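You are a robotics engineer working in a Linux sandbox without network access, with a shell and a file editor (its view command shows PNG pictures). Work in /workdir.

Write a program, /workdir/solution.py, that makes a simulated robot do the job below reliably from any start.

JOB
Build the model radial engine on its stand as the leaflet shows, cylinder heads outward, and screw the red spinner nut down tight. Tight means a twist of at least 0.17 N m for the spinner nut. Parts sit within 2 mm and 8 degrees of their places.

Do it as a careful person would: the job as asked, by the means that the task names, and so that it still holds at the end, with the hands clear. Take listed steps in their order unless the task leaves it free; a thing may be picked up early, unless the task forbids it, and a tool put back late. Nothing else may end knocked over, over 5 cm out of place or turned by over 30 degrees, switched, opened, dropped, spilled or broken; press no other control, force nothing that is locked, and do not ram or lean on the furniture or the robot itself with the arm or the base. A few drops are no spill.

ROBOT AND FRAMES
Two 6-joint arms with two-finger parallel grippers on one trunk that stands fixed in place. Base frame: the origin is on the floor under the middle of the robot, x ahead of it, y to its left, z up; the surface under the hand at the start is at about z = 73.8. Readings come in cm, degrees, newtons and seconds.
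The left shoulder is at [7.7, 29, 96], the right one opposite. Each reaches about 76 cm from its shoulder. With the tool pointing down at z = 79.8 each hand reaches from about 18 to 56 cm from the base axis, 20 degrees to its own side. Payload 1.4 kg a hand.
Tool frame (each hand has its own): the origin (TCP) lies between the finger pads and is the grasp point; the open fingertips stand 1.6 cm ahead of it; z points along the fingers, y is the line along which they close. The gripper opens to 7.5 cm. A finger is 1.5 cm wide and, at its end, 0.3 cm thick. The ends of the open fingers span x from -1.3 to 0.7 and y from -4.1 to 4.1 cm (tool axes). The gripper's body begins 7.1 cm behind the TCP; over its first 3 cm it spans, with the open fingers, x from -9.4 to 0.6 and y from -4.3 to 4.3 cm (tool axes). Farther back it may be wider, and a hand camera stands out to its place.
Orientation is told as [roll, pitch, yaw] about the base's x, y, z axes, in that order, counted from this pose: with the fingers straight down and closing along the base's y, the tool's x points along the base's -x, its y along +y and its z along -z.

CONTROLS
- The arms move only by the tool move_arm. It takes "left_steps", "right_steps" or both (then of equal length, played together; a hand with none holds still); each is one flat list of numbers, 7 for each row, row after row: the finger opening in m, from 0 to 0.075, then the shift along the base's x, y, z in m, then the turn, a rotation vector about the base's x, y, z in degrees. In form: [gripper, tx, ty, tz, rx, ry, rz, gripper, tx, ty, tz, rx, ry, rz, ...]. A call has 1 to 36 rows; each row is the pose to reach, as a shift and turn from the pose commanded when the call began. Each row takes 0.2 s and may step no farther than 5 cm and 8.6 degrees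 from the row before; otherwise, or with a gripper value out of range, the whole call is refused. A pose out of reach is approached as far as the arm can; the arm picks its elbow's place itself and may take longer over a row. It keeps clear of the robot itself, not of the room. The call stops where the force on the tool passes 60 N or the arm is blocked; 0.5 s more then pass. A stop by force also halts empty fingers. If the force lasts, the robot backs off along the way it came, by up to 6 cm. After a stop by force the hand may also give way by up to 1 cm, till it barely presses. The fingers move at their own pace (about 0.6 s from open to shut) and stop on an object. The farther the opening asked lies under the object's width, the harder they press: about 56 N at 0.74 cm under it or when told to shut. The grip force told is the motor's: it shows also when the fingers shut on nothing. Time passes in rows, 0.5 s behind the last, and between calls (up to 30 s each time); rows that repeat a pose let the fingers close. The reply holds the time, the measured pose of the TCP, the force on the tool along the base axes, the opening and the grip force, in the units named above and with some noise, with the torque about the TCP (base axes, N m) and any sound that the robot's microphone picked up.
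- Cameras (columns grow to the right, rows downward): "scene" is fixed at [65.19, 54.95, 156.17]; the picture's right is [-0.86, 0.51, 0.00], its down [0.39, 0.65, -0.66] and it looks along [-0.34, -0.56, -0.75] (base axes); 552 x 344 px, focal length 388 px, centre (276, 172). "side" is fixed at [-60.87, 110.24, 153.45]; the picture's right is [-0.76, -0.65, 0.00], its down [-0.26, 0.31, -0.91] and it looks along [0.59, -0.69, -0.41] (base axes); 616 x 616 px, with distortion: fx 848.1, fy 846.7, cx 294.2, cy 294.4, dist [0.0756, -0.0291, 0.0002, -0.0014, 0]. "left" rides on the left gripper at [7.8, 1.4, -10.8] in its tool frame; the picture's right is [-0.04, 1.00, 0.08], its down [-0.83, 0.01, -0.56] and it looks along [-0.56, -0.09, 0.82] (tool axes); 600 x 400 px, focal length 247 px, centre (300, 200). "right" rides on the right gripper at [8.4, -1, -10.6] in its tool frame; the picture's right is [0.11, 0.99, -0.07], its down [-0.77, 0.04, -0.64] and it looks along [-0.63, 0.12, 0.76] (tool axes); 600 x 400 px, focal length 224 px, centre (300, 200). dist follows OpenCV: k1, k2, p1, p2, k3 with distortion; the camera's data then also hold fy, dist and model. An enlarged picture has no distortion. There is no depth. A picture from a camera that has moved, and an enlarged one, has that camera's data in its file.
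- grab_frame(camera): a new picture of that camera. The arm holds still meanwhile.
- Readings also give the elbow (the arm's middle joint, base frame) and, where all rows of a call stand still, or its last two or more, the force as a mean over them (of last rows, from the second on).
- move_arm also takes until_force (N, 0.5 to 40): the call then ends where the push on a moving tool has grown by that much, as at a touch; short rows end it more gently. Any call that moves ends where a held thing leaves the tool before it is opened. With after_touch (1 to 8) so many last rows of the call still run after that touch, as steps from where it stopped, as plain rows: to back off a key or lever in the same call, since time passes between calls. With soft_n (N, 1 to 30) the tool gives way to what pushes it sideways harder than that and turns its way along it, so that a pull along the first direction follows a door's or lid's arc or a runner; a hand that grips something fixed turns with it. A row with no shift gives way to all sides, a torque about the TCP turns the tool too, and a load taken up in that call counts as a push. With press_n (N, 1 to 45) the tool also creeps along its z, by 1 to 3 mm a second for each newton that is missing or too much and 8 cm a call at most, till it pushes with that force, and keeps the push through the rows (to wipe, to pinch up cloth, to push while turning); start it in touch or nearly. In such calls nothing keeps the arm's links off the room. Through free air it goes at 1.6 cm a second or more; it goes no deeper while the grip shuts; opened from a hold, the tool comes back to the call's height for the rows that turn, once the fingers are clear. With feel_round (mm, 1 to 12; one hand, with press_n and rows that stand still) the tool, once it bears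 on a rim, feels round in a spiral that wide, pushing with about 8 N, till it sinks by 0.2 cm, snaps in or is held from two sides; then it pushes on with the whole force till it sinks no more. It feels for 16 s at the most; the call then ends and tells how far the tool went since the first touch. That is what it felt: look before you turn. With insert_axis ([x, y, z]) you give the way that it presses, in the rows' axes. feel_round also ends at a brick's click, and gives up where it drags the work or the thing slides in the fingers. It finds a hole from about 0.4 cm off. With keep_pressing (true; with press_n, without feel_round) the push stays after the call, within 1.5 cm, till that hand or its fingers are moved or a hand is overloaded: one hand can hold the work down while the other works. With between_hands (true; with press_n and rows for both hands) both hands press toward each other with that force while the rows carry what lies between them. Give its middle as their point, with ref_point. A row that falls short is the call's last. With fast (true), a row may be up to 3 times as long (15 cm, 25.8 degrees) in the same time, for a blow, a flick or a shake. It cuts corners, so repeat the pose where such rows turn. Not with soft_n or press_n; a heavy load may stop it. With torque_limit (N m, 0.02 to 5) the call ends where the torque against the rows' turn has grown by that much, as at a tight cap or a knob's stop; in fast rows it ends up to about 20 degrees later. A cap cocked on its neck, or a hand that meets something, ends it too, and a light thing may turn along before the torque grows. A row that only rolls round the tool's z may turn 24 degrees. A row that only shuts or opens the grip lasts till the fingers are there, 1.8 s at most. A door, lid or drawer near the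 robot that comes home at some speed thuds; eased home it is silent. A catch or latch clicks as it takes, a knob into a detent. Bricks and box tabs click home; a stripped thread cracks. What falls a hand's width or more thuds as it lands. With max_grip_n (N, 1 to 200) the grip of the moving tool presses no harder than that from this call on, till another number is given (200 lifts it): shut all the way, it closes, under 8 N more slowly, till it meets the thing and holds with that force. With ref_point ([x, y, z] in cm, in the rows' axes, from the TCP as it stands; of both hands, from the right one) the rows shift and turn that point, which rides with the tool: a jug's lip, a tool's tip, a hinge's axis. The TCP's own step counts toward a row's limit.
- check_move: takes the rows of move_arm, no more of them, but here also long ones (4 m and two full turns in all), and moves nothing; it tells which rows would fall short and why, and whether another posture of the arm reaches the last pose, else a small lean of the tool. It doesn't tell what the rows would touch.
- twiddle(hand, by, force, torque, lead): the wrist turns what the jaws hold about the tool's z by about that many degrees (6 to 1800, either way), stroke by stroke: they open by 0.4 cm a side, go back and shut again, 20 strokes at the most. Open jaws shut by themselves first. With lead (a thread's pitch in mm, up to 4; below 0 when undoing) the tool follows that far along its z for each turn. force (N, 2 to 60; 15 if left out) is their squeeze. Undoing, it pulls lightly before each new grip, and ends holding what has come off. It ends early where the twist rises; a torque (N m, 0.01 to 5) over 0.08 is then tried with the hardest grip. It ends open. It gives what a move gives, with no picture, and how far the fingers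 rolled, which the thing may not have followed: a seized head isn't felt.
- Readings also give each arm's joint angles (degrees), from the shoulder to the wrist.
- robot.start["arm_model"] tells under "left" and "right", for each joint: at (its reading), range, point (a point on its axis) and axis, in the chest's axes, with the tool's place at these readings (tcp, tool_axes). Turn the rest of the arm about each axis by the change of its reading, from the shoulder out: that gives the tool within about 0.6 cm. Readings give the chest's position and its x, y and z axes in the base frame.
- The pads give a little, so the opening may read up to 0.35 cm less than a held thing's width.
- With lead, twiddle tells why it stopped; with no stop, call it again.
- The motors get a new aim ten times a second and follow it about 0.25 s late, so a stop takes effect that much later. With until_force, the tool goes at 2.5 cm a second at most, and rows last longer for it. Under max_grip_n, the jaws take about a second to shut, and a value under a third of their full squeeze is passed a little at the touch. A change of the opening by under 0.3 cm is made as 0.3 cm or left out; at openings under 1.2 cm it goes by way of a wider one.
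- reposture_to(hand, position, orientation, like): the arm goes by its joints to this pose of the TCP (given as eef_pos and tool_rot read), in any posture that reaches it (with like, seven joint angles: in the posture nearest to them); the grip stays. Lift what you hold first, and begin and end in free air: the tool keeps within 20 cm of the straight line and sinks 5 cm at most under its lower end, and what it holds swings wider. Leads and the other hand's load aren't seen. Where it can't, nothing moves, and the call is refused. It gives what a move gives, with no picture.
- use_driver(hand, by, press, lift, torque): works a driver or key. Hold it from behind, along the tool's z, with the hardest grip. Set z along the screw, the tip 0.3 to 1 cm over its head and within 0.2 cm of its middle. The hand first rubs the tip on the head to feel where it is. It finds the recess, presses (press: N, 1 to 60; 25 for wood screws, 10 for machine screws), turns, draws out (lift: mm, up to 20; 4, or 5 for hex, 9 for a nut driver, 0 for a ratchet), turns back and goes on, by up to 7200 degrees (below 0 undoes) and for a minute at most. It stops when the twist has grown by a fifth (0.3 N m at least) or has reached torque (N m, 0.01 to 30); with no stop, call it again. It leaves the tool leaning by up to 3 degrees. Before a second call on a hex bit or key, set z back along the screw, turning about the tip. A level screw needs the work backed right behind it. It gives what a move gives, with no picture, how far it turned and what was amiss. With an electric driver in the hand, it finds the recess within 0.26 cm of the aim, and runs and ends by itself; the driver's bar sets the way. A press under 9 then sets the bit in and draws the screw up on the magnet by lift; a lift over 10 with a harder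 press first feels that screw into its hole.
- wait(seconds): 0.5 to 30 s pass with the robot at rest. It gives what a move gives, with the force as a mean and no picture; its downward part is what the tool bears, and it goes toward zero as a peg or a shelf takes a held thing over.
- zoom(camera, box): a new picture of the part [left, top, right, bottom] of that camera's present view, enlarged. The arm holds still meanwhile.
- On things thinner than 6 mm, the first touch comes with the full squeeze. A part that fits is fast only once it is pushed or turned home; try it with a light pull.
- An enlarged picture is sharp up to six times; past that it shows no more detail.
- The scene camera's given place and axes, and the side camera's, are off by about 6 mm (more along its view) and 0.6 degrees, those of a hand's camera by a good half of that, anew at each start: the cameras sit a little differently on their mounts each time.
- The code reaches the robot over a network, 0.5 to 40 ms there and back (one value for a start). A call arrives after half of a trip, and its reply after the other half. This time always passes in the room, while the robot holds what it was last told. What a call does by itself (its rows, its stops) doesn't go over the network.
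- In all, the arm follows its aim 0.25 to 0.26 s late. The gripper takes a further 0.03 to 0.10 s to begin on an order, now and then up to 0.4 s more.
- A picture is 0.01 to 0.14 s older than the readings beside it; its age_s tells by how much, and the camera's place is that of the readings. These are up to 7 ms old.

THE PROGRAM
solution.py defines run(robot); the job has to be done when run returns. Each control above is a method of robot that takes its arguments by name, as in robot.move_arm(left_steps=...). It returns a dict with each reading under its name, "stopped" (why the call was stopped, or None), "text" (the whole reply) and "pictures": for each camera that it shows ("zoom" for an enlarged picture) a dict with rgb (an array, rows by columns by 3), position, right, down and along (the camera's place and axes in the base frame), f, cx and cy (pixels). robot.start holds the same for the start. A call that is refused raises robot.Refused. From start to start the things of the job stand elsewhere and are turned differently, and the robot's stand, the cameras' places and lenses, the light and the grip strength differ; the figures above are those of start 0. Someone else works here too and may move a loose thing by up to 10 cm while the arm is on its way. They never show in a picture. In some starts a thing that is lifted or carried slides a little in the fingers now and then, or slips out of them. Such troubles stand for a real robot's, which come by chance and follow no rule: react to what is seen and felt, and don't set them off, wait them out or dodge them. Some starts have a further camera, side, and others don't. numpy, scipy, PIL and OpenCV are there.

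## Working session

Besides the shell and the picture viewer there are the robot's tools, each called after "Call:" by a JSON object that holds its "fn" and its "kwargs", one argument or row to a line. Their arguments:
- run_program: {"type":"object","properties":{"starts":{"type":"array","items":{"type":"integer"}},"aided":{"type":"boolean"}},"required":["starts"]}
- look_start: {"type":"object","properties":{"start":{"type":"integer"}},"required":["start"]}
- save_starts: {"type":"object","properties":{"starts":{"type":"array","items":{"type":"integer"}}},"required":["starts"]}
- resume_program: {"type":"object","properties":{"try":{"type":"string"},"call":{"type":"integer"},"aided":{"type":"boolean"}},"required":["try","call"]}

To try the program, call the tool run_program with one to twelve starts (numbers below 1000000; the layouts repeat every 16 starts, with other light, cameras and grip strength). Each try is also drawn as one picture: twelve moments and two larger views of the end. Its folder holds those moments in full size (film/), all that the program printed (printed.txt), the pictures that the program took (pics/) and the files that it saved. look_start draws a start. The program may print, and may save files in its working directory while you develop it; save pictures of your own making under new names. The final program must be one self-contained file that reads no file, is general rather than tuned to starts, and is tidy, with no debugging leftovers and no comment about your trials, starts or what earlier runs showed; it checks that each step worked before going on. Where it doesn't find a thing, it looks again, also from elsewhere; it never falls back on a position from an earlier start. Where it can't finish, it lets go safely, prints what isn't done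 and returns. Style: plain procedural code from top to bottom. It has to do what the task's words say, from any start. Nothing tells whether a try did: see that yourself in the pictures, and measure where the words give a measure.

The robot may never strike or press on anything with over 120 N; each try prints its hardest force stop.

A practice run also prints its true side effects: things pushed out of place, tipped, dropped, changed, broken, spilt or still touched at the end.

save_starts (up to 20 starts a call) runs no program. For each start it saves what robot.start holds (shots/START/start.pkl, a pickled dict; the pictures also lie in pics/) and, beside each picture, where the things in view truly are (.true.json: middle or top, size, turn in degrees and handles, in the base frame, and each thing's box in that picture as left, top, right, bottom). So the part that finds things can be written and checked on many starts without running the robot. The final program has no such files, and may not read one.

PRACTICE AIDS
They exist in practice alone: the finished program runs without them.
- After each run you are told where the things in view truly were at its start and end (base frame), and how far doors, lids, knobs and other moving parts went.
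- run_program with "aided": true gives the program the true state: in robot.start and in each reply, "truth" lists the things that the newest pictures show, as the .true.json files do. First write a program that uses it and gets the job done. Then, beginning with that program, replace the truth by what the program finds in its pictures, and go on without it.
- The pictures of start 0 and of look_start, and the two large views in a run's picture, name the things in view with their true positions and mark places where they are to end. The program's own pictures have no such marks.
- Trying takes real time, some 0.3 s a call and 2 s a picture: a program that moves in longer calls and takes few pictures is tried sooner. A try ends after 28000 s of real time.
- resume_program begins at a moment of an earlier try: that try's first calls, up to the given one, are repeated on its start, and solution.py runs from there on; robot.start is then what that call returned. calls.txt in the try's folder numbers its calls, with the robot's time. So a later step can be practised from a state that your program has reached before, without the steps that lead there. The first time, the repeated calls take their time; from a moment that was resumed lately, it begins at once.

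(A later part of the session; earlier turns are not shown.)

```bash
cd /workdir && cat src/c_models.py src/d_vision.py
```

```text
# ---------------------------------------------------------------- the kit and the gripper, at nominal size

PLATE_RADIUS, PLATE_TOP, CASE_TOP, SOCKET_DEPTH, PIN_HEIGHT = 9.7, 3.161, 6.0, 1.2, 0.66
SHAFT_LENGTH, BORE, CYLINDER_OUT, BARREL_HEIGHT = 9.79, 0.525, 7.18, 1.6
PIN_ANGLES = 10 + 40 * np.arange(9)


def stand_shape():
    pin = [(0, 0), (0.23, 0), (0.23, 0.36), (0.195, 0.5), (0.126, 0.61), (0, PIN_HEIGHT)]
    floor = CASE_TOP - SOCKET_DEPTH
    return joined(lathe([(0, 0), (7.74, 0), (7.74, 0.95), (0, 0.95)]),
                  lathe([(0, 2.67), (PLATE_RADIUS, 2.67), (PLATE_RADIUS, PLATE_TOP), (0, PLATE_TOP)], sides=96),
                  lathe([(0, PLATE_TOP), (4.223, PLATE_TOP), (4.223, CASE_TOP), (0, CASE_TOP)], sides=72),
                  lathe([(2.5, CASE_TOP), (2.04, CASE_TOP), (2.04, floor), (0, floor)], spin(2, 45), 4, filled=False),
                  *[lathe(pin, spin(2, angle) @ shift(out, 0, PLATE_TOP), 16)
                    for angle, out in product(PIN_ANGLES, (5.517, 8.43))])


def crankshaft_shape():
    return joined(box(-1.39, 1.39, -1.39, 1.39, 0, 1.2), lathe([(0, 1.2), (0.497, 1.2), (0.497, 8.6), (0.283, 8.82)]),
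                  lathe([(0.283, 8.82), (0.283, 9.69), (0.2, SHAFT_LENGTH), (0, SHAFT_LENGTH)], sides=24))


def rocker_shape(side):
    around = np.radians(np.add.outer([0, 90, 180, 270], [0, 30, 60, 90]).ravel())
    corners = (2.2, 0.7 * side) + np.repeat([(0.3, 0.2), (-0.3, 0.2), (-0.3, -0.2), (0.3, -0.2)], 4, 0)
    levels = [(0.002, 1.906), (0.095, 1.931), (0.165, 2.0), (0.19, 2.096), (0.19, 2.75), (0.165, 2.845),
              (0.095, 2.915), (0.002, 2.94)]
    rings = [np.c_[corners + r * np.c_[np.cos(around), np.sin(around)], np.full(16, z)] for r, z in levels]
    return loft([[rings[0].mean(0)] * 16, *rings, [rings[-1].mean(0)] * 16])


def cylinder_shape(fine):
    """The head points along x."""
    axis = shift(0, 0, BARREL_HEIGHT) @ spin(1, 90)
    profiles = [[(0, -2.7), (1.086, -2.7), (1.086, -2.489), (0, -2.489)],
                [(0, 1.91), (1.08, 1.91), (0.896, 2.304), (0, 2.304)]]
    if fine:
        fins = [(-2.39 + 0.24 * k, 1.236) for k in range(13)] + [(0.61 + 0.24 * k, 1.388) for k in range(6)]
        profiles += [[(0, x), (r, x), (r, x + 0.1), (0, x + 0.1)] for x, r in fins]
        profiles += [[(0.971, -2.489), (0.971, 0.61)], [(1.113, 0.61), (1.113, 1.91)]]
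    else:
        profiles += [[(1.236, -2.39), (1.236, 0.61)], [(0, 0.61), (1.388, 0.61), (1.388, 1.91), (0, 1.91)]]
    return joined(box(-2.397, 1.993, -0.795, 0.795, 0, 0.693), *[lathe(profile, axis, 32) for profile in profiles],
                  *[rod((-2.609, 0.298 * side, 2.86), (1.9, 0.709 * side, 2.933), 0.06) for side in (1, -1)],
                  rocker_shape(1), rocker_shape(-1))


def disc_shape(*rim):
    return joined(lathe([(BORE, 0), (rim[0][0], 0), *rim, (BORE, rim[-1][1]), (BORE, 0)]))


def gear_shape(root, tip, height, teeth):
    angle = np.add.outer(np.arange(teeth), [-0.29, -0.28, 0.28, 0.29]).ravel() * 2 * np.pi / teeth
    rim = np.tile([root, tip, tip, root], teeth)
    rings = [np.c_[r * np.cos(angle), r * np.sin(angle), np.full(len(angle), z)]
             for r, z in ((BORE, 0), (rim, 0), (rim, height), (BORE, height), (BORE, 0))]
    return joined(loft(rings, filled=False), lathe([(root, 0), (root, height)], drawn=False))


def ring_shape(fine):
    turns = spin(2, np.arange(0, 360, 20))
    stud = [(0, 1.045), (0.188, 1.045), (0.188, 1.288), (0, 1.288)]
    wall = [(3.007, 0), (4, 0), (4, 0.904), (3.859, 1.045), (3.148, 1.045), (3.007, 0.904), (3.007, 0), (4, 0)]
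    return joined(lathe(wall, sides=72, filled=False),
                  *[box(3.04, 3.92, -0.62, 0.62, 0, 0.95, turn, drawn=False) for turn in turns],
                  *[lathe(stud, turn @ shift(3.508, 0, 0), 12) for turn in turns if fine])


def propeller_shape():
    around = np.arange(24) * np.pi / 12
    sections = [(1.1, 0.748, 0.45, 24), (2.99, 0.852, 0.35, 22), (5.44, 1.292, 0.15, 14), (8.47, 1.237, 0.1, 11),
                (10.42, 0.863, 0.1, 9), (11.23, 0.307, 0.05, 9), (11.23, 0, 0, 0)]
    rings = [carry(shift(x, 0, 0.7) @ spin(0, twist), np.c_[0 * around, wide * np.cos(around), thick * np.sin(around)])
             for x, wide, thick, twist in sections]
    return joined(disc_shape((1.4, 1.4)), loft(rings), loft(carry(spin(2, 180), rings)))


def nut_shape():
    return joined(lathe([(0, 0), (1.306, 0), (1.306, 0.971), (1.171, 1.65), (0.824, 2.3), (0.06, 2.95), (0, 2.95)]))


def resize_kit(w, scale):
    """Describes the stand and each kind of part, in the leaflet's order, at the given size.

    period: the turn after which a part looks the same (0: round); tooth: the same for its fine shape;
    rests: turns about its x axis at which it can lie; colour: against a board of (100, 100, 100)."""
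    table = [
        ("crankshaft", crankshaft_shape(), None, 90, 0, (0, 97), (65, 69, 76)),
        ("cylinder", cylinder_shape(False), cylinder_shape(True), 360, 0, (0, 75, -75, 105, -105, 180), (19, 20, 21)),
        ("brass gear", disc_shape((2.9, 1.3)), gear_shape(2.815, 2.91, 1.3, 44), 0, 360 / 44, (0,), (52, 43, 19)),
        ("ignition ring", ring_shape(False), ring_shape(True), 0, 20, (0,), (55, 38, 20)),
        ("gear cover", disc_shape((2.7, 0.89), (1.9, 1.4)), None, 0, 0, (0, 180), (57, 67, 77)),
        ("steel gear", disc_shape((1.695, 1.1)), gear_shape(1.606, 1.705, 1.1, 26), 0, 360 / 26, (0, 90), (62, 67, 74)),
        ("nose case", disc_shape((2.0, 0.89), (1.2, 1.4)), None, 0, 0, (0, 180, 90), (31, 45, 61)),
        ("spacer", disc_shape((1.1, 1.1)), None, 0, 0, (0, 90), (19, 20, 21)),
        ("propeller", propeller_shape(), None, 180, 0, (0,), (72, 52, 40)),
        ("spinner nut", nut_shape(), None, 0, 0, (0, 100), (57, 21, 20))]
    w.scale, w.stand_shape, w.kinds = scale, scaled(stand_shape(), scale), {}
    for name, rough, fine, period, tooth, rests, colour in table:
        shape = scaled(rough, scale)
        w.kinds[name] = Record(name=name, shape=shape, fine=scaled(fine, scale) if fine else shape, period=period,
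                               tooth=tooth, rests=[resting(shape, spin(0, angle)) for angle in rests],
                               colour=np.array(colour), skin=skin(shape, 0.7),
                               count=len(PIN_ANGLES) if name == "cylinder" else 1)


def resting(shape, pose, floor=0.0):
    """The pose raised or lowered so that the shape touches the floor."""
    return shift(0, 0, floor - carry(pose, shape.hull.corners)[:, 2].min()) @ pose


def finger_shape():
    """The finger on the tool's +y side, with the gripper shut."""
    sections = [(-6.232, 0.608, 0.34, 2.277, -4.7), (-2.888, 0.619, 0.095, 0.741, -1.045),
                (-0.611, 0.625, 0, 0.296, 1.45), (-0.361, 0.475, 0.02, 0.216, 1.6), (0.175, 0.175, 0.1, 0.1, 1.6)]
    rings = [[(x0, y0, z), (x1, y0, z), (x1, y1, z), (x0, min(y1, 1.04), z)] for x0, x1, y0, y1, z in sections]
    return joined(loft(rings, filled=False), loft(rings[:2], drawn=False), loft(rings[1:], drawn=False),
                  slab([(-9.8, 0.6, 0.3, 2.3, -6.9), (-9.8, 0.6, 0.3, 2.3, -5.2), (-6.2, 0.6, 0.34, 2.27, -4.7)],
                       drawn=False))


FINGER = finger_shape()
MIRROR = np.diag([1.0, -1, 1, 1])
PALM = joined(box(-9.4, 0.6, -4.3, 4.3, -10, -7.1), rod((-4.4, 0, -10), (-4.4, 0, -20), 3.0))
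WRIST_MOTORS = skin(joined(rod((3, 0, 6.5), (-11, 0, 6.5), 3.5), rod((0, -4, 0), (0, 4, 0), 3.8)), 1.6)


def gripper_bodies(tool, gap):
    return [(PALM, tool), (FINGER, tool @ shift(0, gap / 2, 0)), (FINGER, tool @ MIRROR @ shift(0, gap / 2, 0))]


# ---------------------------------------------------------------- fitting shapes to pictures

def as_view(picture):
    """A picture with its camera's pose; own lists the bodies of the gripper that it rides on."""
    pose = shift(picture["position"])
    axes = np.c_[picture["right"], picture["down"], picture["along"]]
    pose[:3, :3] = Rotation.from_matrix(axes).as_matrix()
    return Record(rgb=np.asarray(picture["rgb"], np.uint8), pose=pose, f=picture["f"], own=[],
                  centre=np.array([picture["cx"], picture["cy"]]) - 0.5)


def project(view, points):
    local = (points - view.pose[:3, 3]) @ view.pose[:3, :3]
    return view.centre + view.f * local[..., :2] / np.maximum(local[..., 2:], 0.1)


def sight(view, pixels):
    flat = (np.asarray(pixels, float) - view.centre) / view.f
    return unit(flat @ view.pose[:3, :2].T + view.pose[:3, 2])


def in_frame(view, pixels, border=2):
    return np.all((pixels > border) & (pixels < np.array(view.rgb.shape[1::-1]) - 1 - border), axis=-1)


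def cropped(view, point, radius):
    """The part of a view that shows what lies within a radius of a point."""
    right = unit(np.cross(view.pose[:3, 1], point - view.pose[:3, 3]))
    down = np.cross(unit(point - view.pose[:3, 3]), right)
    pixels = project(view, point + radius * np.array([right + down, right - down, down - right, -right - down]))
    full = np.array(view.rgb.shape[1::-1])
    low = np.clip(pixels.min(0) - 8, 0, full - 4).astype(int)
    high = np.clip(pixels.max(0) + 8, low + 4, full).astype(int)
    return Record(rgb=view.rgb[low[1]:high[1], low[0]:high[0]], pose=view.pose, f=view.f, centre=view.centre - low,
                  own=view.own, smoothed={})


def smoothed(view, blur):
    """The picture blurred, with its dark tones spread and its colours stressed."""
    if blur not in view.smoothed:
        tones = np.sqrt(cv2.GaussianBlur(view.rgb.astype(np.float32), (0, 0), blur) + 8) * 20
        mix = np.array([[0.33, 0.34, 0.33], [0.7, -0.7, 0], [0.4, 0.4, -0.8]], np.float32)
        view.smoothed[blur] = cv2.transform(tones, mix)
    return view.smoothed[blur]


def sample(image, pixels):
    pixels = np.asarray(pixels, np.float32)
    return cv2.remap(image, pixels, None, cv2.INTER_LINEAR, borderMode=cv2.BORDER_REPLICATE)


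def outline(view, shape, pose, others=(), spacing=3.0):
    """Evenly spread points on the edges that should show: index in the shape, place, direction and weight."""
    edges = shape.edges
    toward = carry(inverse(pose), view.pose[:3, 3]) - edges[:, :3]
    first = np.einsum("ij,ij->i", toward, edges[:, 6:9]) > 0
    second = np.einsum("ij,ij->i", toward, edges[:, 9:12]) > 0
    index = np.flatnonzero((first != second) | (shape.sharp & first))
    toward = toward[index]
    extent = view.f * edges[index, 12] * length(np.cross(edges[index, 3:6], toward)) / length(toward) ** 2
    weights = np.diff(np.floor(np.cumsum(extent) / spacing), prepend=0)
    index, weights = index[weights > 0], weights[weights > 0]
    points = carry(pose, edges[index, :3])
    keep = in_frame(view, project(view, points))
    keep[keep] = ~hidden(points[keep], view.pose[:3, 3], [(shape, pose), *view.own, *others])
    return index[keep], points[keep], edges[index[keep], 3:6] @ pose[:3, :3].T, weights[keep]


def across(view, points, directions):
    """Pixels of edge points and the edges' normals in the picture."""
    pixels = project(view, points)
    along = unit(project(view, points + 0.01 * directions) - pixels)
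    return pixels, along[:, ::-1] * (1, -1)


def edge_peaks(view, pixels, normals, blur, reach):
    """Along each normal: the offsets of the picture's edges that run the same way, and their strengths (0 to 1)."""
    stride = max(0.5, blur / 1.5)
    steps = np.arange(-np.ceil(reach / stride) - 2, np.ceil(reach / stride) + 3) * stride
    line = pixels[:, None] + steps[:, None] * normals[:, None]
    beside = normals[:, None, ::-1] * (1.0, -1.0) * max(1.0, blur)
    one, two = sample(smoothed(view, blur), line + beside), sample(smoothed(view, blur), line - beside)
    slope = length((one + two)[:, 2:] - (one + two)[:, :-2]) / (4 * stride)
    sideways = length(one - two)[:, 2:-2] / (2 * max(1.0, blur))
    before, here, after = slope[:, :-2], slope[:, 1:-1], slope[:, 2:]
    contrast = here * np.hypot(blur, 0.8) * 2.5
    strength = ((here > before) & (here >= after)) * contrast ** 2 / (contrast ** 2 + 12.0 ** 2)
    strength *= here ** 2 / (here ** 2 + 4 * sideways ** 2 + 1e-9)
    fraction = np.clip((after - before) / np.maximum(2 * (2 * here - before - after), 1e-6), -0.5, 0.5)
    return steps[2:-2] + stride * fraction, strength


def pixel_rates(view, points, pixels, normals):
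    """How far each edge point moves along its normal in the picture for a shift along x, y and z."""
    depth = (points - view.pose[:3, 3]) @ view.pose[:3, 2]
    local = np.c_[normals * view.f, -np.sum(normals * (pixels - view.centre), 1)] / depth[:, None]
    return local @ view.pose[:3, :3].T


def stiffness(shifts, turns, axes=np.eye(3)):
    """Weights of a belief about a pose, from its spreads along and about the given axes."""
    frame = np.kron(np.eye(2), axes[:3, :3])
    return frame @ np.diag(1 / np.r_[np.ones(3) * shifts, np.ones(3) * turns] ** 2) @ frame.T


def fit(views, shape, pose, belief, others=(), slack=0.25, expected=None):
    """Moves a shape from a pose that is off by about slack until its edges lie on those in the views."""
    expected = pose if expected is None else expected
    result = Record(pose=pose, support=0.0, seen=0.0, weights=belief)
    views = [cropped(view, carry(pose, shape.hull.middle), 1.2 * shape.hull.radius + 4 * slack) for view in views]
    scales = [view.f / length(pose[:3, 3] - view.pose[:3, 3]) for view in views]
    rounds = max(1, int(np.ceil(np.log(slack * max(scales) / 0.7) / np.log(1.6)))) + 2
    for stage in range(rounds):
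        sets = []
        for view, scale in zip(views, scales):
            spread = max(0.7, slack * scale / 1.6 ** stage)
            blur = 0.7 if spread < 2.5 else 1.5 if spread < 6 else 3.0
            _, points, directions, weights = outline(view, shape, pose, others, 3.0 if spread < 2.5 else 6.0)
            if len(points) > 5:
                pixels, normals = across(view, points, directions)
                rates = pixel_rates(view, points, pixels, normals)
                rates = np.c_[rates, np.radians(np.cross(points - pose[:3, 3], rates))]
                sets.append((rates, weights, spread, *edge_peaks(view, pixels, normals, blur, 3 * spread + 1)))
        if not sets:
            return Record(pose=pose, support=0.0, seen=0.0, weights=belief)
        step = np.zeros(6)
        for _ in range(5):
            matrix, pull, found, seen = belief.copy(), belief @ offset(pose, expected), 0.0, 0.0
            for rates, weights, spread, places, strength in sets:
                miss = places - (rates @ step)[:, None]
                votes = strength * np.exp(-0.5 * (miss / spread) ** 2)
                total = votes.sum(1) + 1e-9
                trust = weights * total / (total + 0.3) / (4 * spread ** 2)
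                matrix += rates.T @ (rates * trust[:, None])
                pull += rates.T @ (trust * (votes * places).sum(1) / total)
                found += weights @ np.sqrt((strength * np.exp(-0.5 * (miss / 1.2) ** 2)).max(1))
                seen += weights.sum()
            step = np.linalg.solve(matrix, pull)
        pose = nudged(pose, step)
        result = Record(pose=pose, support=found / seen, seen=seen, weights=matrix)
    return result


def edge_map(view, middle, half, cell):
    """A small view aimed at a point, cell cm a pixel, with the strength and doubled direction of its edges."""
    view, toward = cropped(view, middle, half), middle - view.pose[:3, 3]
    right = unit(np.cross(view.pose[:3, 1], toward))
    pose = view.pose.copy()
    pose[:3, :3] = np.c_[right, np.cross(unit(toward), right), unit(toward)]
    size = 2 * int(half / cell) + 1
    small = Record(pose=pose, f=length(toward) / cell, centre=np.full(2, size // 2), own=view.own,
                   rgb=np.empty((size, size, 0)))
    grid = np.dstack(np.meshgrid(np.arange(size), np.arange(size)))
    pixels = project(view, pose[:3, 3] + sight(small, grid))
    blur = max(0.7, round(1.4 * length(pixels[size // 2, size // 2] - pixels[size // 2, size // 2 + 1])) / 2)
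    image = sample(smoothed(view, blur), pixels)
    dx, dy = cv2.Sobel(image, -1, 1, 0, scale=0.3), cv2.Sobel(image, -1, 0, 1, scale=0.3)
    power = (dx ** 2 + dy ** 2).sum(2)
    small.valid = ndimage.binary_erosion(in_frame(view, pixels))
    small.strength = power / (power + 12.0 ** 2) * small.valid
    small.direction = np.arctan2(2 * (dx * dy).sum(2), (dx ** 2 - dy ** 2).sum(2))
    return small


def search(view, shape, poses, reach, others=(), cell=0.08):
    """Slides the shape, in each of the poses, across the view; returns (score, pose) pairs, the best first."""
    middle = np.mean([carry(pose, shape.hull.middle) for pose in poses], 0)
    small = edge_map(view, middle, 1.1 * shape.hull.radius + reach + 0.3, cell)
    span = int(reach / cell)
    layers = []
    for k in range(12):
        layer = (small.strength * np.exp(4 * (np.cos(small.direction - k * np.pi / 6) - 1))).astype(np.float32)
        layer = cv2.GaussianBlur(layer, (0, 0), 0.8) - 0.7 * cv2.GaussianBlur(layer, (0, 0), 5)
        layers.append(np.pad(layer, span))
    windows = np.lib.stride_tricks.sliding_window_view(np.array(layers), (2 * span + 1,) * 2, axis=(1, 2))
    results = []
    for pose in poses:
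        _, points, directions, weights = outline(small, shape, pose, others, 2.5)
        pixels, normals = across(small, points, directions)
        column, row = pixels.round().astype(int).T
        layer = np.round(np.arctan2(normals[:, 1], normals[:, 0]) * 12 / np.pi).astype(int) % 12
        scores = np.tensordot(weights.astype(np.float32), windows[layer, row, column], 1) / (weights.sum() + 10)
        down, right = np.subtract(np.unravel_index(scores.argmax(), scores.shape), span)
        results.append((scores.max(), shift(small.pose[:3, :2] @ (right, down) * cell) @ pose))
    return sorted(results, key=lambda result: -result[0])
```

```bash
cd /workdir && cat src/f_motion.py src/g_looking.py
```

```text
# ---------------------------------------------------------------- moving the arms

OPEN = 7.5
DRAG = np.array([0.38, 0.7, 0.4, 0.5, 0.55, 0.38])
BACKLASH = np.array([0.12, 0.04, 0, 0, 0.1, 0.04])
LEVERS = np.array([[0, 1, 0, 0, 0, 0], [0, 0.8, 1, 0, 0, 0], [0, 0.3, 0.35, 1, 0, 0], [0, 0, 0, 0, 1, 0]])
FINGER_SKIN = np.vstack([skin(Record(solids=[one]), spacing) for one, spacing in zip(FINGER.solids, (0.7, 0.35, 1.2))])


def new_arm(hand, start):
    """What is known of an arm: its camera's mount, its joints' errors, and the lag that friction gives them."""
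    mount = inverse(read_pose(start, hand)) @ as_view(start["pictures"][hand]).pose
    camera = joined(box(-1.4, 1.4, -1.4, 1.4, -2.8, 0.2, mount), rod(carry(mount, (0, 0, -1.3)), (-4.4, 0, -13), 0.7))
    return Record(hand=hand, mount=mount, lens=as_view(start["pictures"][hand]), errors=np.zeros(12), held=None,
                  aim=None, opening=OPEN, sag=np.zeros(6), drag=DRAG.copy(), way=np.zeros(6),
                  skin=np.vstack([skin(PALM, 1.4), skin(camera, 1.0)]))


def read_pose(reply, hand):
    pose = shift(reply[hand + "_eef_pos"])
    pose[:3, :3] = Rotation.from_euler("xyz", reply[hand + "_tool_rot"], degrees=True).as_matrix()
    return pose @ POINT_DOWN


def misreading(errors, q):
    """How far the joints truly are from their readings: a fixed offset each, and a bend under the arm's weight."""
    slopes = np.concatenate([np.cumsum(q[..., 1:4], -1), q[..., 4:5]], -1) - (0, FOREARM_BEND, 0, 90)
    return errors[:6] + errors[6:12] * (np.sin(np.radians(slopes)) @ LEVERS)


def take_in(w, reply):
    w.reply = reply
    for hand, arm in w.arms.items():
        arm.readings = joints_for(hand, read_pose(reply, hand))[0] - BACKLASH * arm.way
        arm.q = arm.readings + misreading(arm.errors, arm.readings)
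        arm.tool = tool_at(hand, arm.q)
        arm.gap = reply[hand + "_finger_gap"]


def play(w, arm, commands, **options):
    """Sends rows of joint angles. After a call that ended early, the pose that the arm aims at is no longer known."""
    poses = tool_at(arm.hand, commands - misreading(arm.errors, np.array(commands)))
    aim = read_pose(w.reply, arm.hand) if arm.aim is None else arm.aim
    rows = []
    for start, end in zip([aim, *poses], poses):
        step = offset(start, end)
        count = int(max(length(step[:3]) / 4.8, length(step[3:]) / 7.5)) + 1
        rows += [nudged(start, step * (k + 1) / count) for k in range(count)]
    while rows:
        steps = np.array([offset(aim, row) for row in rows[:36]])
        steps = steps[np.cumsum(length(steps[:, 3:]) > 85) == 0]
        flat = np.c_[np.full(len(steps), arm.opening / 100), steps[:, :3] / 100, steps[:, 3:]].ravel().tolist()
        take_in(w, w.robot.move_arm(**{arm.hand + "_steps": flat}, **options))
        if w.reply["stopped"] or any("out of reach" in key for key in w.reply):
            note("STOPPED", w.reply["stopped"], [(k, v) for k, v in w.reply.items() if "reach" in k])  #dev
            arm.aim = None
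            return False
        aim, rows = rows[len(steps) - 1], rows[len(steps):]
    if arm.aim is not None:
        arm.aim = aim
    return True


def renew_aim(w, arm):
    """In free air: tells the arm an absolute pose, so that the pose it aims at is known again."""
    reply = w.reply
    take_in(w, w.robot.reposture_to(hand=arm.hand, position=reply[arm.hand + "_eef_pos"],
                                    orientation=reply[arm.hand + "_tool_rot"], like=reply[arm.hand + "_joint angles"]))
    arm.aim = read_pose(reply, arm.hand)


def leading(arm, path, pace):
    """Rows along a path of joint angles, eased at both ends, with each joint told a little ahead of its friction."""
    path = np.vstack([arm.q, path])
    poses = tool_at(arm.hand, path)
    steps = np.array([offset(start, end) for start, end in zip(poses, poses[1:])])
    done = np.r_[0, np.cumsum(np.maximum(length(steps[:, :3]) / pace, length(steps[:, 3:]) / min(6, 4 * pace)) + 1e-9)]
    time = np.linspace(0, 1, int(1.2 * done[-1]) + 3)[1:]
    time = (time + time ** 2 * (3 - 2 * time)) / 2 * done[-1]
    rows, anchor = [], arm.q
    for row in np.transpose([np.interp(time, done, joint) for joint in path.T]):
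        moving = abs(row - anchor) > 0.04
        arm.way, anchor = np.where(moving, np.sign(row - anchor), arm.way), np.where(moving, row, anchor)
        rows.append(row + arm.sag + arm.way * arm.drag)
    return rows + rows[-1:]


def follow(w, arm, path, pace=3.0):
    """Moves through free air along a path of joint angles, and learns the joints' lag from where they come to rest."""
    if not play(w, arm, leading(arm, path, pace)):
        return False
    miss = np.clip(path[-1] - arm.q, -0.8, 0.8)
    arm.sag = np.clip(arm.sag + 0.35 * miss, -1.5, 1.5)
    arm.drag = np.clip(arm.drag + 0.08 * arm.way * miss, 0.4 * DRAG, 2.5 * DRAG)
    return True


def straight(arm, start, end):
    """Joint angles along the straight line between two tool poses, and the least room that they leave."""
    step = offset(start, end)
    count = int(max(length(step[:3]), length(step[3:]) / 4)) + 1
    path, room = joints_for(arm.hand, np.array([nudged(start, step * (k + 1) / count) for k in range(count)]))
    return path, room.min()


def slide(w, arm, pose, pace=1.0):
    return follow(w, arm, straight(arm, arm.tool, pose)[0], pace)


def set_fingers(w, arm, opening, **options):
    arm.opening = float(np.clip(opening, 0, OPEN))
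    take_in(w, w.robot.move_arm(**{arm.hand + "_steps": [arm.opening / 100, 0, 0, 0, 0, 0, 0] * 3}, **options))


def clearance(arm, q, opening, bodies, load=np.zeros((0, 3))):
    """How far hand, wrist and load keep from the bodies at these joint angles, beyond a margin that grows upward."""
    finger = FINGER_SKIN + (0, opening / 2, 0)
    hand = np.vstack([finger, finger * (1, -1, 1), arm.skin])
    margins = np.r_[np.interp(length(hand - (0, 0, 1.6)), (4, 9, 14), (0.1, 0.15, 0.7)), np.zeros(len(load)),
                    np.ones(len(WRIST_MOTORS))]
    _, _, wrist, _, tool = links(arm.hand, np.atleast_2d(q))
    points = np.hstack([local @ pose[:, :3, :3].transpose(0, 2, 1) + pose[:, None, :3, 3]
                        for pose, local in ((tool, np.vstack([hand, load])), (wrist, WRIST_MOTORS))])
    return (distances(points.reshape(-1, 3), bodies, 3.0).reshape(len(tool), -1) - margins).min(1)


def travel(w, arm, pose):
    """Goes to a pose by the lowest way that keeps clear of everything known."""
    if arm.aim is None:
        renew_aim(w, arm)
    ends = np.array([arm.tool, pose])
    inward = unit((SHOULDER[arm.hand] - ends[:, :3, 3]) * (1, 1, 0))
    load = carry(arm.held.in_hand, arm.held.kind.skin) if arm.held else np.zeros((0, 3))
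    bodies, best, best_path = obstacles(w), -np.inf, None
    for rise, back in sorted(product((0, 3, 6, 10, 15, 21), (0, 3, 9, 16, -5)), key=lambda way: way[0] + abs(way[1])):
        vias = ends.copy()
        vias[:, :3, 3] += back * inward * (back * (ends[:, 0, 3] - 33) > 0)[:, None]
        vias[:, 2, 3] = np.maximum(ends[:, 2, 3] + min(rise, 2), ends[:, 2, 3].min() + rise)
        (up, room), (down, other_room) = straight(arm, ends[0], vias[0]), straight(arm, vias[1], ends[1])
        if (rise or back) and min(room, other_room) < 1:
            continue
        far = joints_for(arm.hand, vias[1])[0]
        over = np.linspace(up[-1], far, int(abs(far - up[-1]) @ (0.5, 0.3, 0.3, 0.15, 0.15, 0.1)) + 2)
        path = np.vstack([arm.q, up, over, down])
        free = clearance(arm, path, max(arm.gap, arm.opening), bodies, load)
        away = length(tool_at(arm.hand, path)[:, None, :3, 3] - ends[:, :3, 3])
        spare = (free - np.minimum(1.5, (free[[0, -1]] - 0.3 + 0.15 * away).min(1))).min()
        if spare > best:
            best, best_path = spare, path[1:]
        if spare >= 0:
            break
    if best < 0: note("tight travel", best)  #dev
    return best > -1.0 and follow(w, arm, best_path, 2.5 if arm.held else 3.8)


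def park(w, arm):
    pose = shift(27, 47 * SIDE[arm.hand], 102) @ spin(2, 20 * SIDE[arm.hand]) @ POINT_DOWN
    return length(arm.tool[:3, 3] - pose[:3, 3]) < 5 or travel(w, arm, pose)


# ---------------------------------------------------------------- taking pictures, and measuring the robot by the stand

def zoomed(w, arm, left, top, width):
    height = width * arm.lens.rgb.shape[0] / arm.lens.rgb.shape[1]
    part = [float(edge) for edge in (left, top, left + width, top + height)]
    view = as_view(w.robot.zoom(camera=arm.hand, box=part)["pictures"]["zoom"])
    view.pose, view.hand, view.readings = arm.tool @ arm.mount, arm.hand, arm.readings
    view.own, view.wide = gripper_bodies(arm.tool, arm.gap), False
    remember(view, arm)  #dev
    return view


def close_up(w, arm, point, radius):
    """A picture by the hand's camera of what lies within a radius of a point."""
    arm.lens.pose = arm.tool @ arm.mount
    full = np.array(arm.lens.rgb.shape[1::-1])
    depth = max(1, carry(inverse(arm.lens.pose), point)[2])
    size = full * np.clip(2 * radius * arm.lens.f / depth / full[1], 1 / 6, 1)
    left, top = np.clip(project(arm.lens, np.asarray(point)) - size / 2, 0, full - size)
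    return zoomed(w, arm, left, top, size[0])


def stitched(images):
    """Images joined from top to bottom, with their exposures levelled at the seams."""
    gains = np.cumprod([1] + [(one[-2:].mean() + 1) / (two[:2].mean() + 1) for one, two in zip(images, images[1:])])
    return np.vstack([cv2.convertScaleAbs(image, alpha=gain / gains.max()) for image, gain in zip(images, gains)])


def panorama(w, arm):
    """The two thirds of the camera's view that the gripper leaves mostly free, at three times the detail."""
    height, width = np.divide(arm.lens.rgb.shape[:2], 3)
    tiles = [[zoomed(w, arm, column * width, row * height, width) for column in range(3)] for row in range(2)]
    columns = [stitched([tile.rgb for tile in column]).swapaxes(0, 1) for column in zip(*tiles)]
    tiles[0][0].rgb, tiles[0][0].wide = np.ascontiguousarray(stitched(columns).swapaxes(0, 1)), True
    return tiles[0][0]


def aim_camera(w, arm, point, distance, bearing, tilt):
    """Brings the hand's camera to see a point from about that distance and bearing, with the tool tilted so."""
    line = arm.mount[:3, :3] @ unit((0, -0.3, 1))
    changes = product((0, -5, 5, -10, 10, 20), range(-60, 61, 15), range(-16, 41, 8))
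    for farther, turn, more in sorted(changes, key=lambda change: length(np.divide(change, (6, 20, 10)))):
        pose = spin(2, bearing + turn) @ spin(1, -tilt - more) @ POINT_DOWN
        pose[:3, 3] = point - pose[:3, :3] @ (arm.mount[:3, 3] + (distance + farther) * line)
        q, room = joints_for(arm.hand, pose)
        if room > 4 and clearance(arm, q, arm.gap, obstacles(w))[0] > 1.8:
            return travel(w, arm, pose)
    return False


def spot_stand(w, views):
    """The stand's rough place, from the view that shows it best."""
    found = []
    for view, x, y in product(views, (32, 46, 60), range(-35, 36, 14)):
        if in_frame(view, project(view, np.array([x, y, 78]))):
            back = (view.pose[:3, 3] - (x, y, 75)) * 0.04
            found.append(search(view, w.stand_shape, [shift((x, y, 75) + k * back) for k in range(-2, 3)], 9,
                                cell=0.35)[0])
    score, pose = max(found, key=lambda one: one[0])
    note("stand spotted", score, pose[:3, 3])  #dev
    return pose if score > 0.2 else None


def measure_stand(w, view, turned=True):
    """Fits the stand in a view whose own pose is only roughly known; its turn is searched for where it's unknown."""
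    back = (view.pose[:3, 3] - w.stand[:3, 3]) * 0.03
    poses = [shift(k * back) @ w.stand for k in range(-4, 5)]
    result = fit([view], w.stand_shape, search(view, w.stand_shape, poses, 9, cell=0.25)[0][1], stiffness(3, 4),
                 slack=0.4)
    if not turned:
        turns = search(view, w.stand_shape, result.pose @ spin(2, np.arange(0, 40, 1.5)), 0.1, cell=0.1)
        result = max([fit([view], w.stand_shape, pose, stiffness(3, 4), slack=0.1) for _, pose in turns[:4]],
                     key=lambda one: one.support)
    return result


def measure_mount(arm, views):
    """Corrects the camera's place on the gripper by where it sees the fingers."""
    views = [Record(**{**vars(view), "pose": arm.mount, "own": []}) for view in views]
    pair = [FINGER.edges * np.r_[np.tile((1, side, 1), 4), 1] + np.eye(13)[1] * side * arm.gap / 2 for side in (1, -1)]
    shape = joined(*[Record(edges=edges, solids=[solid(edges[abs(edges[:, 2] - z) < half, :3])
                                                 for z, half in ((-2.9, 1.85), (0.3, 1.35))]) for edges in pair])
    depths = [shift(unit(arm.mount[:3, 3]) * k) for k in np.arange(-1.2, 1.3, 0.2)]
    starts = [pose for view in views[:2] for _, pose in search(view, shape, depths, 1.0)[:2]]
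    result = max([fit(views, shape, pose, stiffness(0.3, 0.35), slack=0.12, expected=np.eye(4)) for pose in starts],
                 key=lambda one: one.support)
    note("mount", arm.hand, offset(np.eye(4), result.pose), result.support)  #dev
    arm.mount = inverse(result.pose) @ arm.mount


def calibrate(w, views):
    """Finds the joints' errors, the stand's pose and the kit's size that explain all sightings of the stand."""
    sightings = []
    for view in views:
        result = measure_stand(w, view)
        note("sighting", view.hand, result.support, result.seen, offset(w.stand, result.pose))  #dev
        if result.support > 0.6 and result.seen > 200:
            seen = inverse(view.pose) @ result.pose
            from_tool = w.arms[view.hand].mount @ seen
            rates = np.array([offset(*tool_at(view.hand, [view.readings, view.readings + play_]) @ from_tool)
                              for play_ in 0.12 * np.eye(6)])
            doubt = rates.T @ rates + 4 * inverse(result.weights) + np.diag([0.04] * 3 + [0.1] * 3) ** 2
            sightings.append((view, seen, inverse(np.linalg.cholesky(doubt))))
    if min(sum(view.hand == hand for view, _, _ in sightings) for hand in SIDE) < 3:
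        return False
    spreads = np.r_[5, 5, 2, 0.01, 0.01, 10, 0.06, np.tile([1, 1, 1, 2, 2, 2] + [0.5] * 6 + [0.2] * 3, 2)]
    values = least_squares(calibration_misses, 0 * spreads, loss="soft_l1", max_nfev=12, args=(w, sightings, spreads))
    note("calibration", values.x * spreads, "rms", np.sqrt(np.mean(values.fun ** 2)))  #dev
    values = values.x * spreads
    w.stand = nudged(w.stand, values[:6])
    resize_kit(w, w.scale * (1 + values[6]))
    for arm, own in zip(w.arms.values(), values[7:].reshape(2, -1)):
        arm.errors, arm.mount = own[:12], nudged(np.eye(4), np.r_[0, 0, 0, own[12:]]) @ arm.mount
    take_in(w, w.reply)
    for view in views:
        tool = tool_at(view.hand, view.readings + misreading(w.arms[view.hand].errors, view.readings))
        view.pose, view.own = tool @ w.arms[view.hand].mount, gripper_bodies(tool, OPEN)
    return True


def calibration_misses(unknowns, w, sightings, spreads):
    values = unknowns * spreads
    stand, misses = nudged(w.stand, values[:6]), [unknowns]
    for hand, own in zip(w.arms, values[7:].reshape(2, -1)):
        readings, seen, weights = map(np.array, zip(*[(view.readings, *rest) for view, *rest in sightings
                                                      if view.hand == hand]))
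        seen[:, :3, 3] *= 1 + values[6]
        mount = nudged(np.eye(4), np.r_[0, 0, 0, own[12:]]) @ w.arms[hand].mount
        steps = offset(stand, tool_at(hand, readings + misreading(own, readings)) @ mount @ seen)
        misses.append((weights @ steps[:, :, None]).ravel())
    return np.concatenate(misses)
```

```bash
cd /workdir && cat src/h_finding.py src/i_survey.py
```

```text
# ---------------------------------------------------------------- finding the board, the leaflet and the parts

BOARD_THICKNESS, PLAN_CELL = 0.85, 0.25
SURE, LIKELY = 0.72, 0.55
TRUNK = joined(box(-10, 14, -43, 43, 81, 89.5), rod((0, 0, 89), (0, 0, 160), 5))


def plan_view(w, views, height, bodies):
    """The table seen from above, as the views agree on it, with the board's colour made (100, 100, 100)."""
    x, y = np.mgrid[-34:34:PLAN_CELL, -58:58:PLAN_CELL]
    points = carry(w.board, np.dstack([x, y, np.full(x.shape, height)]))
    coarse, layers = points[1::4, 1::4], []
    for view in views:
        pixels = project(view, points)
        covered = hidden(coarse.reshape(-1, 3), view.pose[:3, 3], view.own + bodies).reshape(coarse.shape[:2])
        shown = in_frame(view, pixels) & ~np.kron(ndimage.binary_dilation(covered), np.ones((4, 4), bool))
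        layer = sample(cv2.blur(view.rgb, (3, 3)), pixels).astype(np.float32)
        board = shown & (np.hypot((x + 3) / 12, y / 32) < 1)
        if board.sum() > 500:
            layers.append(np.where(shown[..., None], layer * 100 / (np.median(layer[board], 0) + 1), np.inf))
    layers = np.sort(layers, 0)
    count = np.isfinite(layers).sum(0)
    image = np.take_along_axis(layers, np.array([(count - 1) // 2, count // 2]), 0).mean(0)
    return Record(x=x, y=y, points=points, shown=count[..., 0] > 0, image=np.where(count > 0, image, 100))


def find_board(w, views):
    """The board's pose and edges: the rectangle round the stand along which the brightness drops most."""
    w.board = shift(w.stand[:3, 3])
    plan = plan_view(w, views, 0, [(w.stand_shape, w.stand)])
    light = np.where(plan.shown, np.minimum(plan.image.mean(2), 100), np.nan).astype(np.float32)
    x, y = np.arange(-26, 22, 0.2), np.arange(-50, 50, 0.2)
    grid, found = np.dstack([*np.meshgrid(x, y, indexing="ij"), np.zeros((len(x), len(y)))]), []
    for turn in np.arange(-35, 35, 0.4):
        pose = shift(w.stand[:3, 3]) @ spin(2, turn)
        image = sample(light, (carry(pose, grid) - plan.points[0, 0])[..., 1::-1] / PLAN_CELL)
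        total, edges = 0, []
        for places, strip in ((x, image[:, abs(y) < 35]), (y, image[abs(x + 3) < 13].T)):
            rise = np.nan_to_num(np.clip(strip[2:] - strip[:-2], -30, 30)).mean(1)
            for side in (-1, 1):
                drop = -side * rise * (side * places[1:-1] > 0.4 * places.max())
                total, edges = total + drop.max() * strip.shape[1], edges + [places[1 + drop.argmax()]]
        found.append((total, pose, edges))
    _, w.board, w.edges = max(found, key=lambda one: one[0])


def levelled(view, shape, pose, height):
    """The pose slid along the line of sight to a given height."""
    line = carry(pose, shape.hull.middle) - view.pose[:3, 3]
    return shift(line * (height - pose[2, 3]) / line[2]) @ pose


def find_leaflet(w, views):
    """The leaflet, which leans back behind the board, as a body."""
    views = [Record(rgb=cv2.resize(view.rgb, None, fx=0.25, fy=0.25, interpolation=cv2.INTER_AREA), pose=view.pose,
                    f=view.f / 4, centre=(view.centre + 0.5) / 4 - 0.5, own=view.own) for view in views]
    shapes = [scaled(joined(box(0, 0.2, -21.3, 21.3, 0.4, 30.7, spin(1, 30))), size) for size in np.arange(0.94, 1.07, 0.02)]
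    poses = [w.board @ shift(back, 0, -BOARD_THICKNESS) @ spin(2, turn)
             for back, turn in product((13, 18, 23), range(-15, 16, 5))]
    found, belief = [], stiffness((3, 3, 0.3), (0.5, 0.5, 5))
    for shape, view in product(shapes[1::2], views):
        score, pose = search(view, shape, poses, 14, cell=0.5)[0]
        found.append((score, shape, levelled(view, shape, pose, poses[0][2, 3])))
    first = max([fit(views, shape, pose, belief, slack=1.0) for _, shape, pose in sorted(found, key=lambda one: -one[0])[:4]],
                key=lambda one: one.support)
    start = shift(*first.pose[:2, 3], poses[0][2, 3]) @ spin(2, heading(first.pose))
    result, shape = max([(fit(views, shape, start, belief, slack=1.0), shape) for shape in shapes],
                        key=lambda one: one[0].support)
    note("leaflet", first.support, result.support, carry(inverse(w.board), result.pose[:3, 3]))  #dev
    return (shape, result.pose) if result.support > 0.4 else None


def floor_at(w, point):
    x, y, _ = carry(inverse(w.board), point)
    return w.stand[2, 3] - BOARD_THICKNESS * (not (w.edges[0] < x < w.edges[1] and w.edges[2] < y < w.edges[3]))


def settled(w, view, shape, pose):
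    """A pose slid along the line of sight until the shape lies on the board or, beside or over its edge, the table."""
    if lean(pose) < 7:
        pose = shift(pose[:3, 3]) @ spin(2, heading(pose))
    pose = levelled(view, shape, pose, resting(shape, pose, w.stand[2, 3])[2, 3])
    corners = carry(pose, shape.hull.corners)
    support = corners[corners[:, 2].argmin()] if 1 < lean(pose) < 30 else carry(pose, shape.hull.middle)
    return levelled(view, shape, pose, resting(shape, pose, floor_at(w, support))[2, 3])


def standing_out(w, plan):
    """How much each place in a plan view differs from the bare board or table."""
    tones = np.ma.masked_where(np.dstack([~plan.shown] * 3), np.sqrt(plan.image + 4))
    within = (plan.y[0] > w.edges[2]) & (plan.y[0] < w.edges[3])
    tones[:, within] -= np.ma.median(tones[:, within], 1, keepdims=True)
    tones[:, ~within] -= np.ma.median(tones[plan.x[:, 0] > w.edges[0]][:, ~within], 0)
    tones = tones.filled(0)
    tones -= (cv2.medianBlur(np.clip(tones * 20 + 128, 0, 255).astype(np.uint8), 61) - 128.0) / 20
    near = (plan.x > w.edges[0] - 6) & (plan.x < w.edges[1] + 14) & (abs(plan.y) < np.abs(w.edges).max() + 14)
    return np.minimum(length(tones - 0.5 * tones.mean(2, keepdims=True)), 1.5) * plan.shown * near


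def likely_places(plan, contrast, kind):
    """Where the plan view stands out in about the colour of a kind of part, the likeliest place first."""
    tint = np.log((plan.image + 8) / (kind.colour + 8)) @ np.array([[1, -1, 0], [0, -1, 1], [0, 0.4, 0]]).T
    blobs = ndimage.grey_opening(contrast / (1 + (length(tint) / 0.25) ** 2), 2)
    blobs = ndimage.gaussian_filter(blobs, 0.7 / PLAN_CELL)
    peaks = (blobs == ndimage.maximum_filter(blobs, int(2.5 / PLAN_CELL))) & (blobs > 0.08)
    return plan.points[peaks][np.argsort(-blobs[peaks])]


def best_views(views, point, bodies, count):
    """The views that show the surroundings of a point largest and least hidden."""
    around = point + np.array(list(product((-2.5, 0, 2.5), (-2.5, 0, 2.5), (0.5,))))
    rated = []
    for view in views:
        line = view.pose[:3, 3] - point
        shown = np.mean(in_frame(view, project(view, around)) & ~hidden(around, view.pose[:3, 3], view.own + bodies))
        if shown > 0.5:
            rated.append((shown ** 3 * line[2] / length(line) ** 2, view))
    return [view for _, view in sorted(rated, key=lambda one: -one[0])[:count]]


def measure(view, kind, pose, belief, others, slack):
    """Fits a part in a view: first its rough shape, then its fine one."""
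    result = fit([view], kind.shape, pose, belief, others, slack)
    if kind.fine is kind.shape or not result.seen:
        return result
    turns = spin(2, np.arange(0, 1, 0.25) * kind.tooth) if kind.tooth else [np.eye(4)]
    return max([fit([view], kind.fine, result.pose @ turn, belief, others, 0.03, pose @ turn) for turn in turns],
               key=lambda one: one.support)


def fused(kind, results):
    """The pose that several fits agree on."""
    weights = [inverse(inverse(result.weights) + np.diag([0.15] * 3 + [1.5] * 3) ** 2) * result.support ** 6
               for result in results]
    pull = sum(weight @ offset(results[0].pose, alike(kind, result.pose, results[0].pose))
               for weight, result in zip(weights, results))
    return nudged(results[0].pose, np.linalg.solve(sum(weights) + 1e-9 * np.eye(6), pull))


def alike(kind, pose, other):
    """Of the poses in which a part looks the same as in this one, the nearest to the other."""
    relative = inverse(pose) @ other
    turn = np.degrees(np.arctan2(relative[1, 0] - relative[0, 1], relative[0, 0] + relative[1, 1]))
    return pose @ spin(2, np.round(turn / kind.period) * kind.period if kind.period else turn)


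def slopes_at(w, point, reach):
    """How a part may slope near a point: not at all, or down over an edge of the board."""
    x, y, _ = carry(inverse(w.board), point)
    turn = spin(2, heading(w.board))
    tips = zip(np.subtract(w.edges, (x, x, y, y)), (spin(1, -14), spin(1, 14), spin(0, 14), spin(0, -14)))
    return [np.eye(4)] + [turn @ tip @ turn.T for apart, tip in tips if abs(apart) < reach]


def match(w, views, kind, rests, point, bodies):
    """How well a kind of part, lying in one of the given ways, explains what the views show near a point."""
    shape, poses = kind.shape, []
    size = np.ptp(carry(rests[0], shape.hull.corners)[:, :2], axis=0).max() / 2
    for rest, slope in product(rests, slopes_at(w, point, min(size + 1, 5))):
        period = 360 if abs(rest[2, 2]) < 0.99 else max(kind.period, 1)
        for turn in slope @ spin(2, np.arange(0, period, 6)) @ rest:
            poses.append(shift(*(point - carry(turn, shape.hull.middle))[:2], floor_at(w, point)) @ turn)
    found = [(score, pose, view) for view in views[:2]
             for score, pose in search(view, shape, poses, size + 0.5, bodies, max(0.07, size / 30))]
    best, tried, belief = Record(kind=kind, pose=None, score=0.0), [], stiffness((1, 1, 0.5), 8)
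    for score, pose, view in sorted(found, key=lambda one: -one[0])[:30]:
        pose = settled(w, view, shape, pose)
        if score > 0.1 and len(tried) < 3 and all(length(offset(pose, old) / np.repeat((0.8, 13), 3)) > 1
                                                  for old in tried):
            tried.append(pose)
            pose = fit([view], shape, pose, belief, bodies, 0.12 + size / 30).pose
            results = [fit([one], shape, search(one, shape, [pose], 0.9, bodies)[0][1], belief, bodies, 0.1)
                       for one in views]
            whole = sum(outline(Record(**{**vars(one), "own": []}), shape, pose)[3].sum() for one in views)
            seen = [result.seen for result in results]
            support = np.dot(seen, [result.support for result in results]) / max(sum(seen), 0.7 * whole, 70)
            if support > best.score:
                best = Record(kind=kind, pose=settled(w, views[0], shape, fused(kind, results)), score=support)
    return best


def as_bodies(parts):
    return [(part.kind.shape, part.pose) for part in parts]


def stands_free(part, bodies):
    return distances(carry(part.pose, part.kind.skin), bodies, 1).min() > -0.4


def find_parts(w, views):
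    """Finds the parts that aren't built in yet: the clear matches first, then the best of the doubtful ones."""
    fixed = [(w.stand_shape, w.stand), w.leaflet] + as_bodies(w.built)
    plan = plan_view(w, views, 0.6, fixed)
    contrast, found, doubtful = standing_out(w, plan), [], []
    for kind in sorted(w.kinds.values(), key=lambda kind: -kind.count * kind.shape.hull.radius):
        for point in likely_places(plan, contrast, kind):
            if not lacking(kind, w.built + found) or sum(part.kind is kind for part in doubtful) > 12:
                break
            near, bodies = best_views(views, point, fixed, 3), fixed + as_bodies(found)
            if near and distances(point + [(0, 0, 0), (0, 0, 2.3)], bodies, 1).min() > 0.6:
                part = match(w, near, kind, kind.rests[:1], point, bodies)
                if 0.3 < part.score < SURE + 0.04 and kind.rests[1:]:
                    fallen = match(w, near, kind, kind.rests[1:], point, bodies)
                    part = fallen if fallen.score > part.score + 0.02 else part
                (found if part.score > SURE and stands_free(part, bodies) else doubtful).append(part)
    note("  doubtful", [(g.kind.name, round(float(g.score), 2)) for g in doubtful if g.score > 0.5])  #dev
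    for part in sorted(doubtful, key=lambda one: -one.score):
        if part.score > LIKELY and lacking(part.kind, w.built + found) and stands_free(part, fixed + as_bodies(found)):
            found.append(part)
    return found


def lacking(kind, parts):
    return kind.count - sum(part.kind is kind for part in parts)


# ---------------------------------------------------------------- looking round

# Viewpoints: the point looked at (ahead of the stand and toward the arm's side), distance, bearing and tilt.
STAND_VIEWS = [(0, 0, 32, -80, 20), (0, 0, 30, -25, 25), (0, 0, 34, 25, 25)]
BOARD_VIEWS = [(-3, 22, 48, 0, 0), (-3, 8, 48, -55, 10), (-3, -8, 46, 15, 5)]
FURTHER_VIEWS = [(-14, 32, 36, 0, -5), (4, 36, 38, 10, 15), (6, 14, 34, -35, 15), (-15, 6, 34, -50, -5)]


def take_views(w, viewpoints):
    """Pictures by both hands: close ones of the stand, wide ones of anything else."""
    views = []
    for arm in w.arms.values():
        side = SIDE[arm.hand]
        park(w, w.arms[OTHER[arm.hand]])
        arm.opening = OPEN
        for ahead, aside, distance, bearing, tilt in viewpoints:
            point = w.stand[:3, 3] + (ahead, side * aside, 0 if aside else 3)
            if aim_camera(w, arm, point, distance, side * bearing, tilt):
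                views.append(panorama(w, arm) if aside else close_up(w, arm, point, 14))
    return views


def find_stand(w):
    """Looks over the table from on high until the stand shows, and returns the pictures."""
    views = []
    for bearing in (20, 45, -5):
        for arm in w.arms.values():
            side = SIDE[arm.hand]
            travel(w, arm, shift(32, 24 * side, 110) @ spin(2, -bearing * side) @ spin(1, -20) @ POINT_DOWN)
            views.append(panorama(w, arm))
        w.stand = spot_stand(w, views[-2:])
        if w.stand is not None:
            result = max([measure_stand(w, view, turned=False) for view in views[-2:]], key=lambda one: one.support)
            if result.support > 0.6:
                w.stand = shift(result.pose[:3, 3]) @ spin(2, heading(result.pose))
                return views
    return None


def find_socket(w, views):
    """The pins repeat every 40 degrees; the square socket tells which way the stand is turned."""
    poses = [measure_stand(w, view).pose for view in views]
    supports = [sum(fit([view], w.stand_shape, pose @ turn, stiffness(0.02, 0.1), slack=0.02).support
                    for view, pose in zip(views, poses)) for turn in spin(2, 40 * np.arange(9))]
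    note("socket", np.array(supports))  #dev
    w.stand = w.stand @ spin(2, 40 * np.argmax(supports))


def survey(w):
    """Measures robot, stand, board and leaflet, and finds the parts. Until then, all near the table counts as solid."""
    w.furniture = [(joined(box(20, 90, -80, 80, 60, 87)), np.eye(4)), (TRUNK, np.eye(4))]
    views = find_stand(w)
    if views is None:
        return False
    w.furniture.append((joined(box(0, 30, -40, 40, 0, 38)), shift(w.stand[:3, 3] + (9, 0, 0)) @ spin(1, 20)))
    for viewpoints in (BOARD_VIEWS[:2] + STAND_VIEWS + BOARD_VIEWS[2:], STAND_VIEWS + FURTHER_VIEWS):
        views += take_views(w, viewpoints)
        for arm in w.arms.values():
            measure_mount(arm, [arm.lens] + [view for view in views if view.hand == arm.hand][:3])
        if calibrate(w, views):
            wide = [view for view in views if view.wide]
            find_socket(w, [view for view in views if not view.wide] or wide)
            find_board(w, wide)
            w.leaflet = find_leaflet(w, wide)
            dump('survey', dict(w=w, pan=wide, views=views))  #dev
            if w.leaflet:
                table = joined(box(*w.edges, -2, 0), box(w.edges[0] - 6, 60, -90, 90, -12, -BOARD_THICKNESS))
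                w.furniture = [(table, w.board), (TRUNK, np.eye(4)), (w.stand_shape, w.stand), w.leaflet]
                w.engine, w.loose = w.stand_shape, find_parts(w, wide)
                if any(lacking(kind, w.loose) for kind in w.kinds.values()):
                    w.loose = find_parts(w, wide + take_views(w, FURTHER_VIEWS))
                return True
    return False


def look_again(w):
    """Finds all loose parts anew, from further places where some are missing."""
    views = []
    for viewpoints in (BOARD_VIEWS, FURTHER_VIEWS):
        views += take_views(w, viewpoints)
        found = find_parts(w, views)
        if not any(lacking(kind, w.built + found) for kind in w.kinds.values()):
            break
    w.loose = found
```

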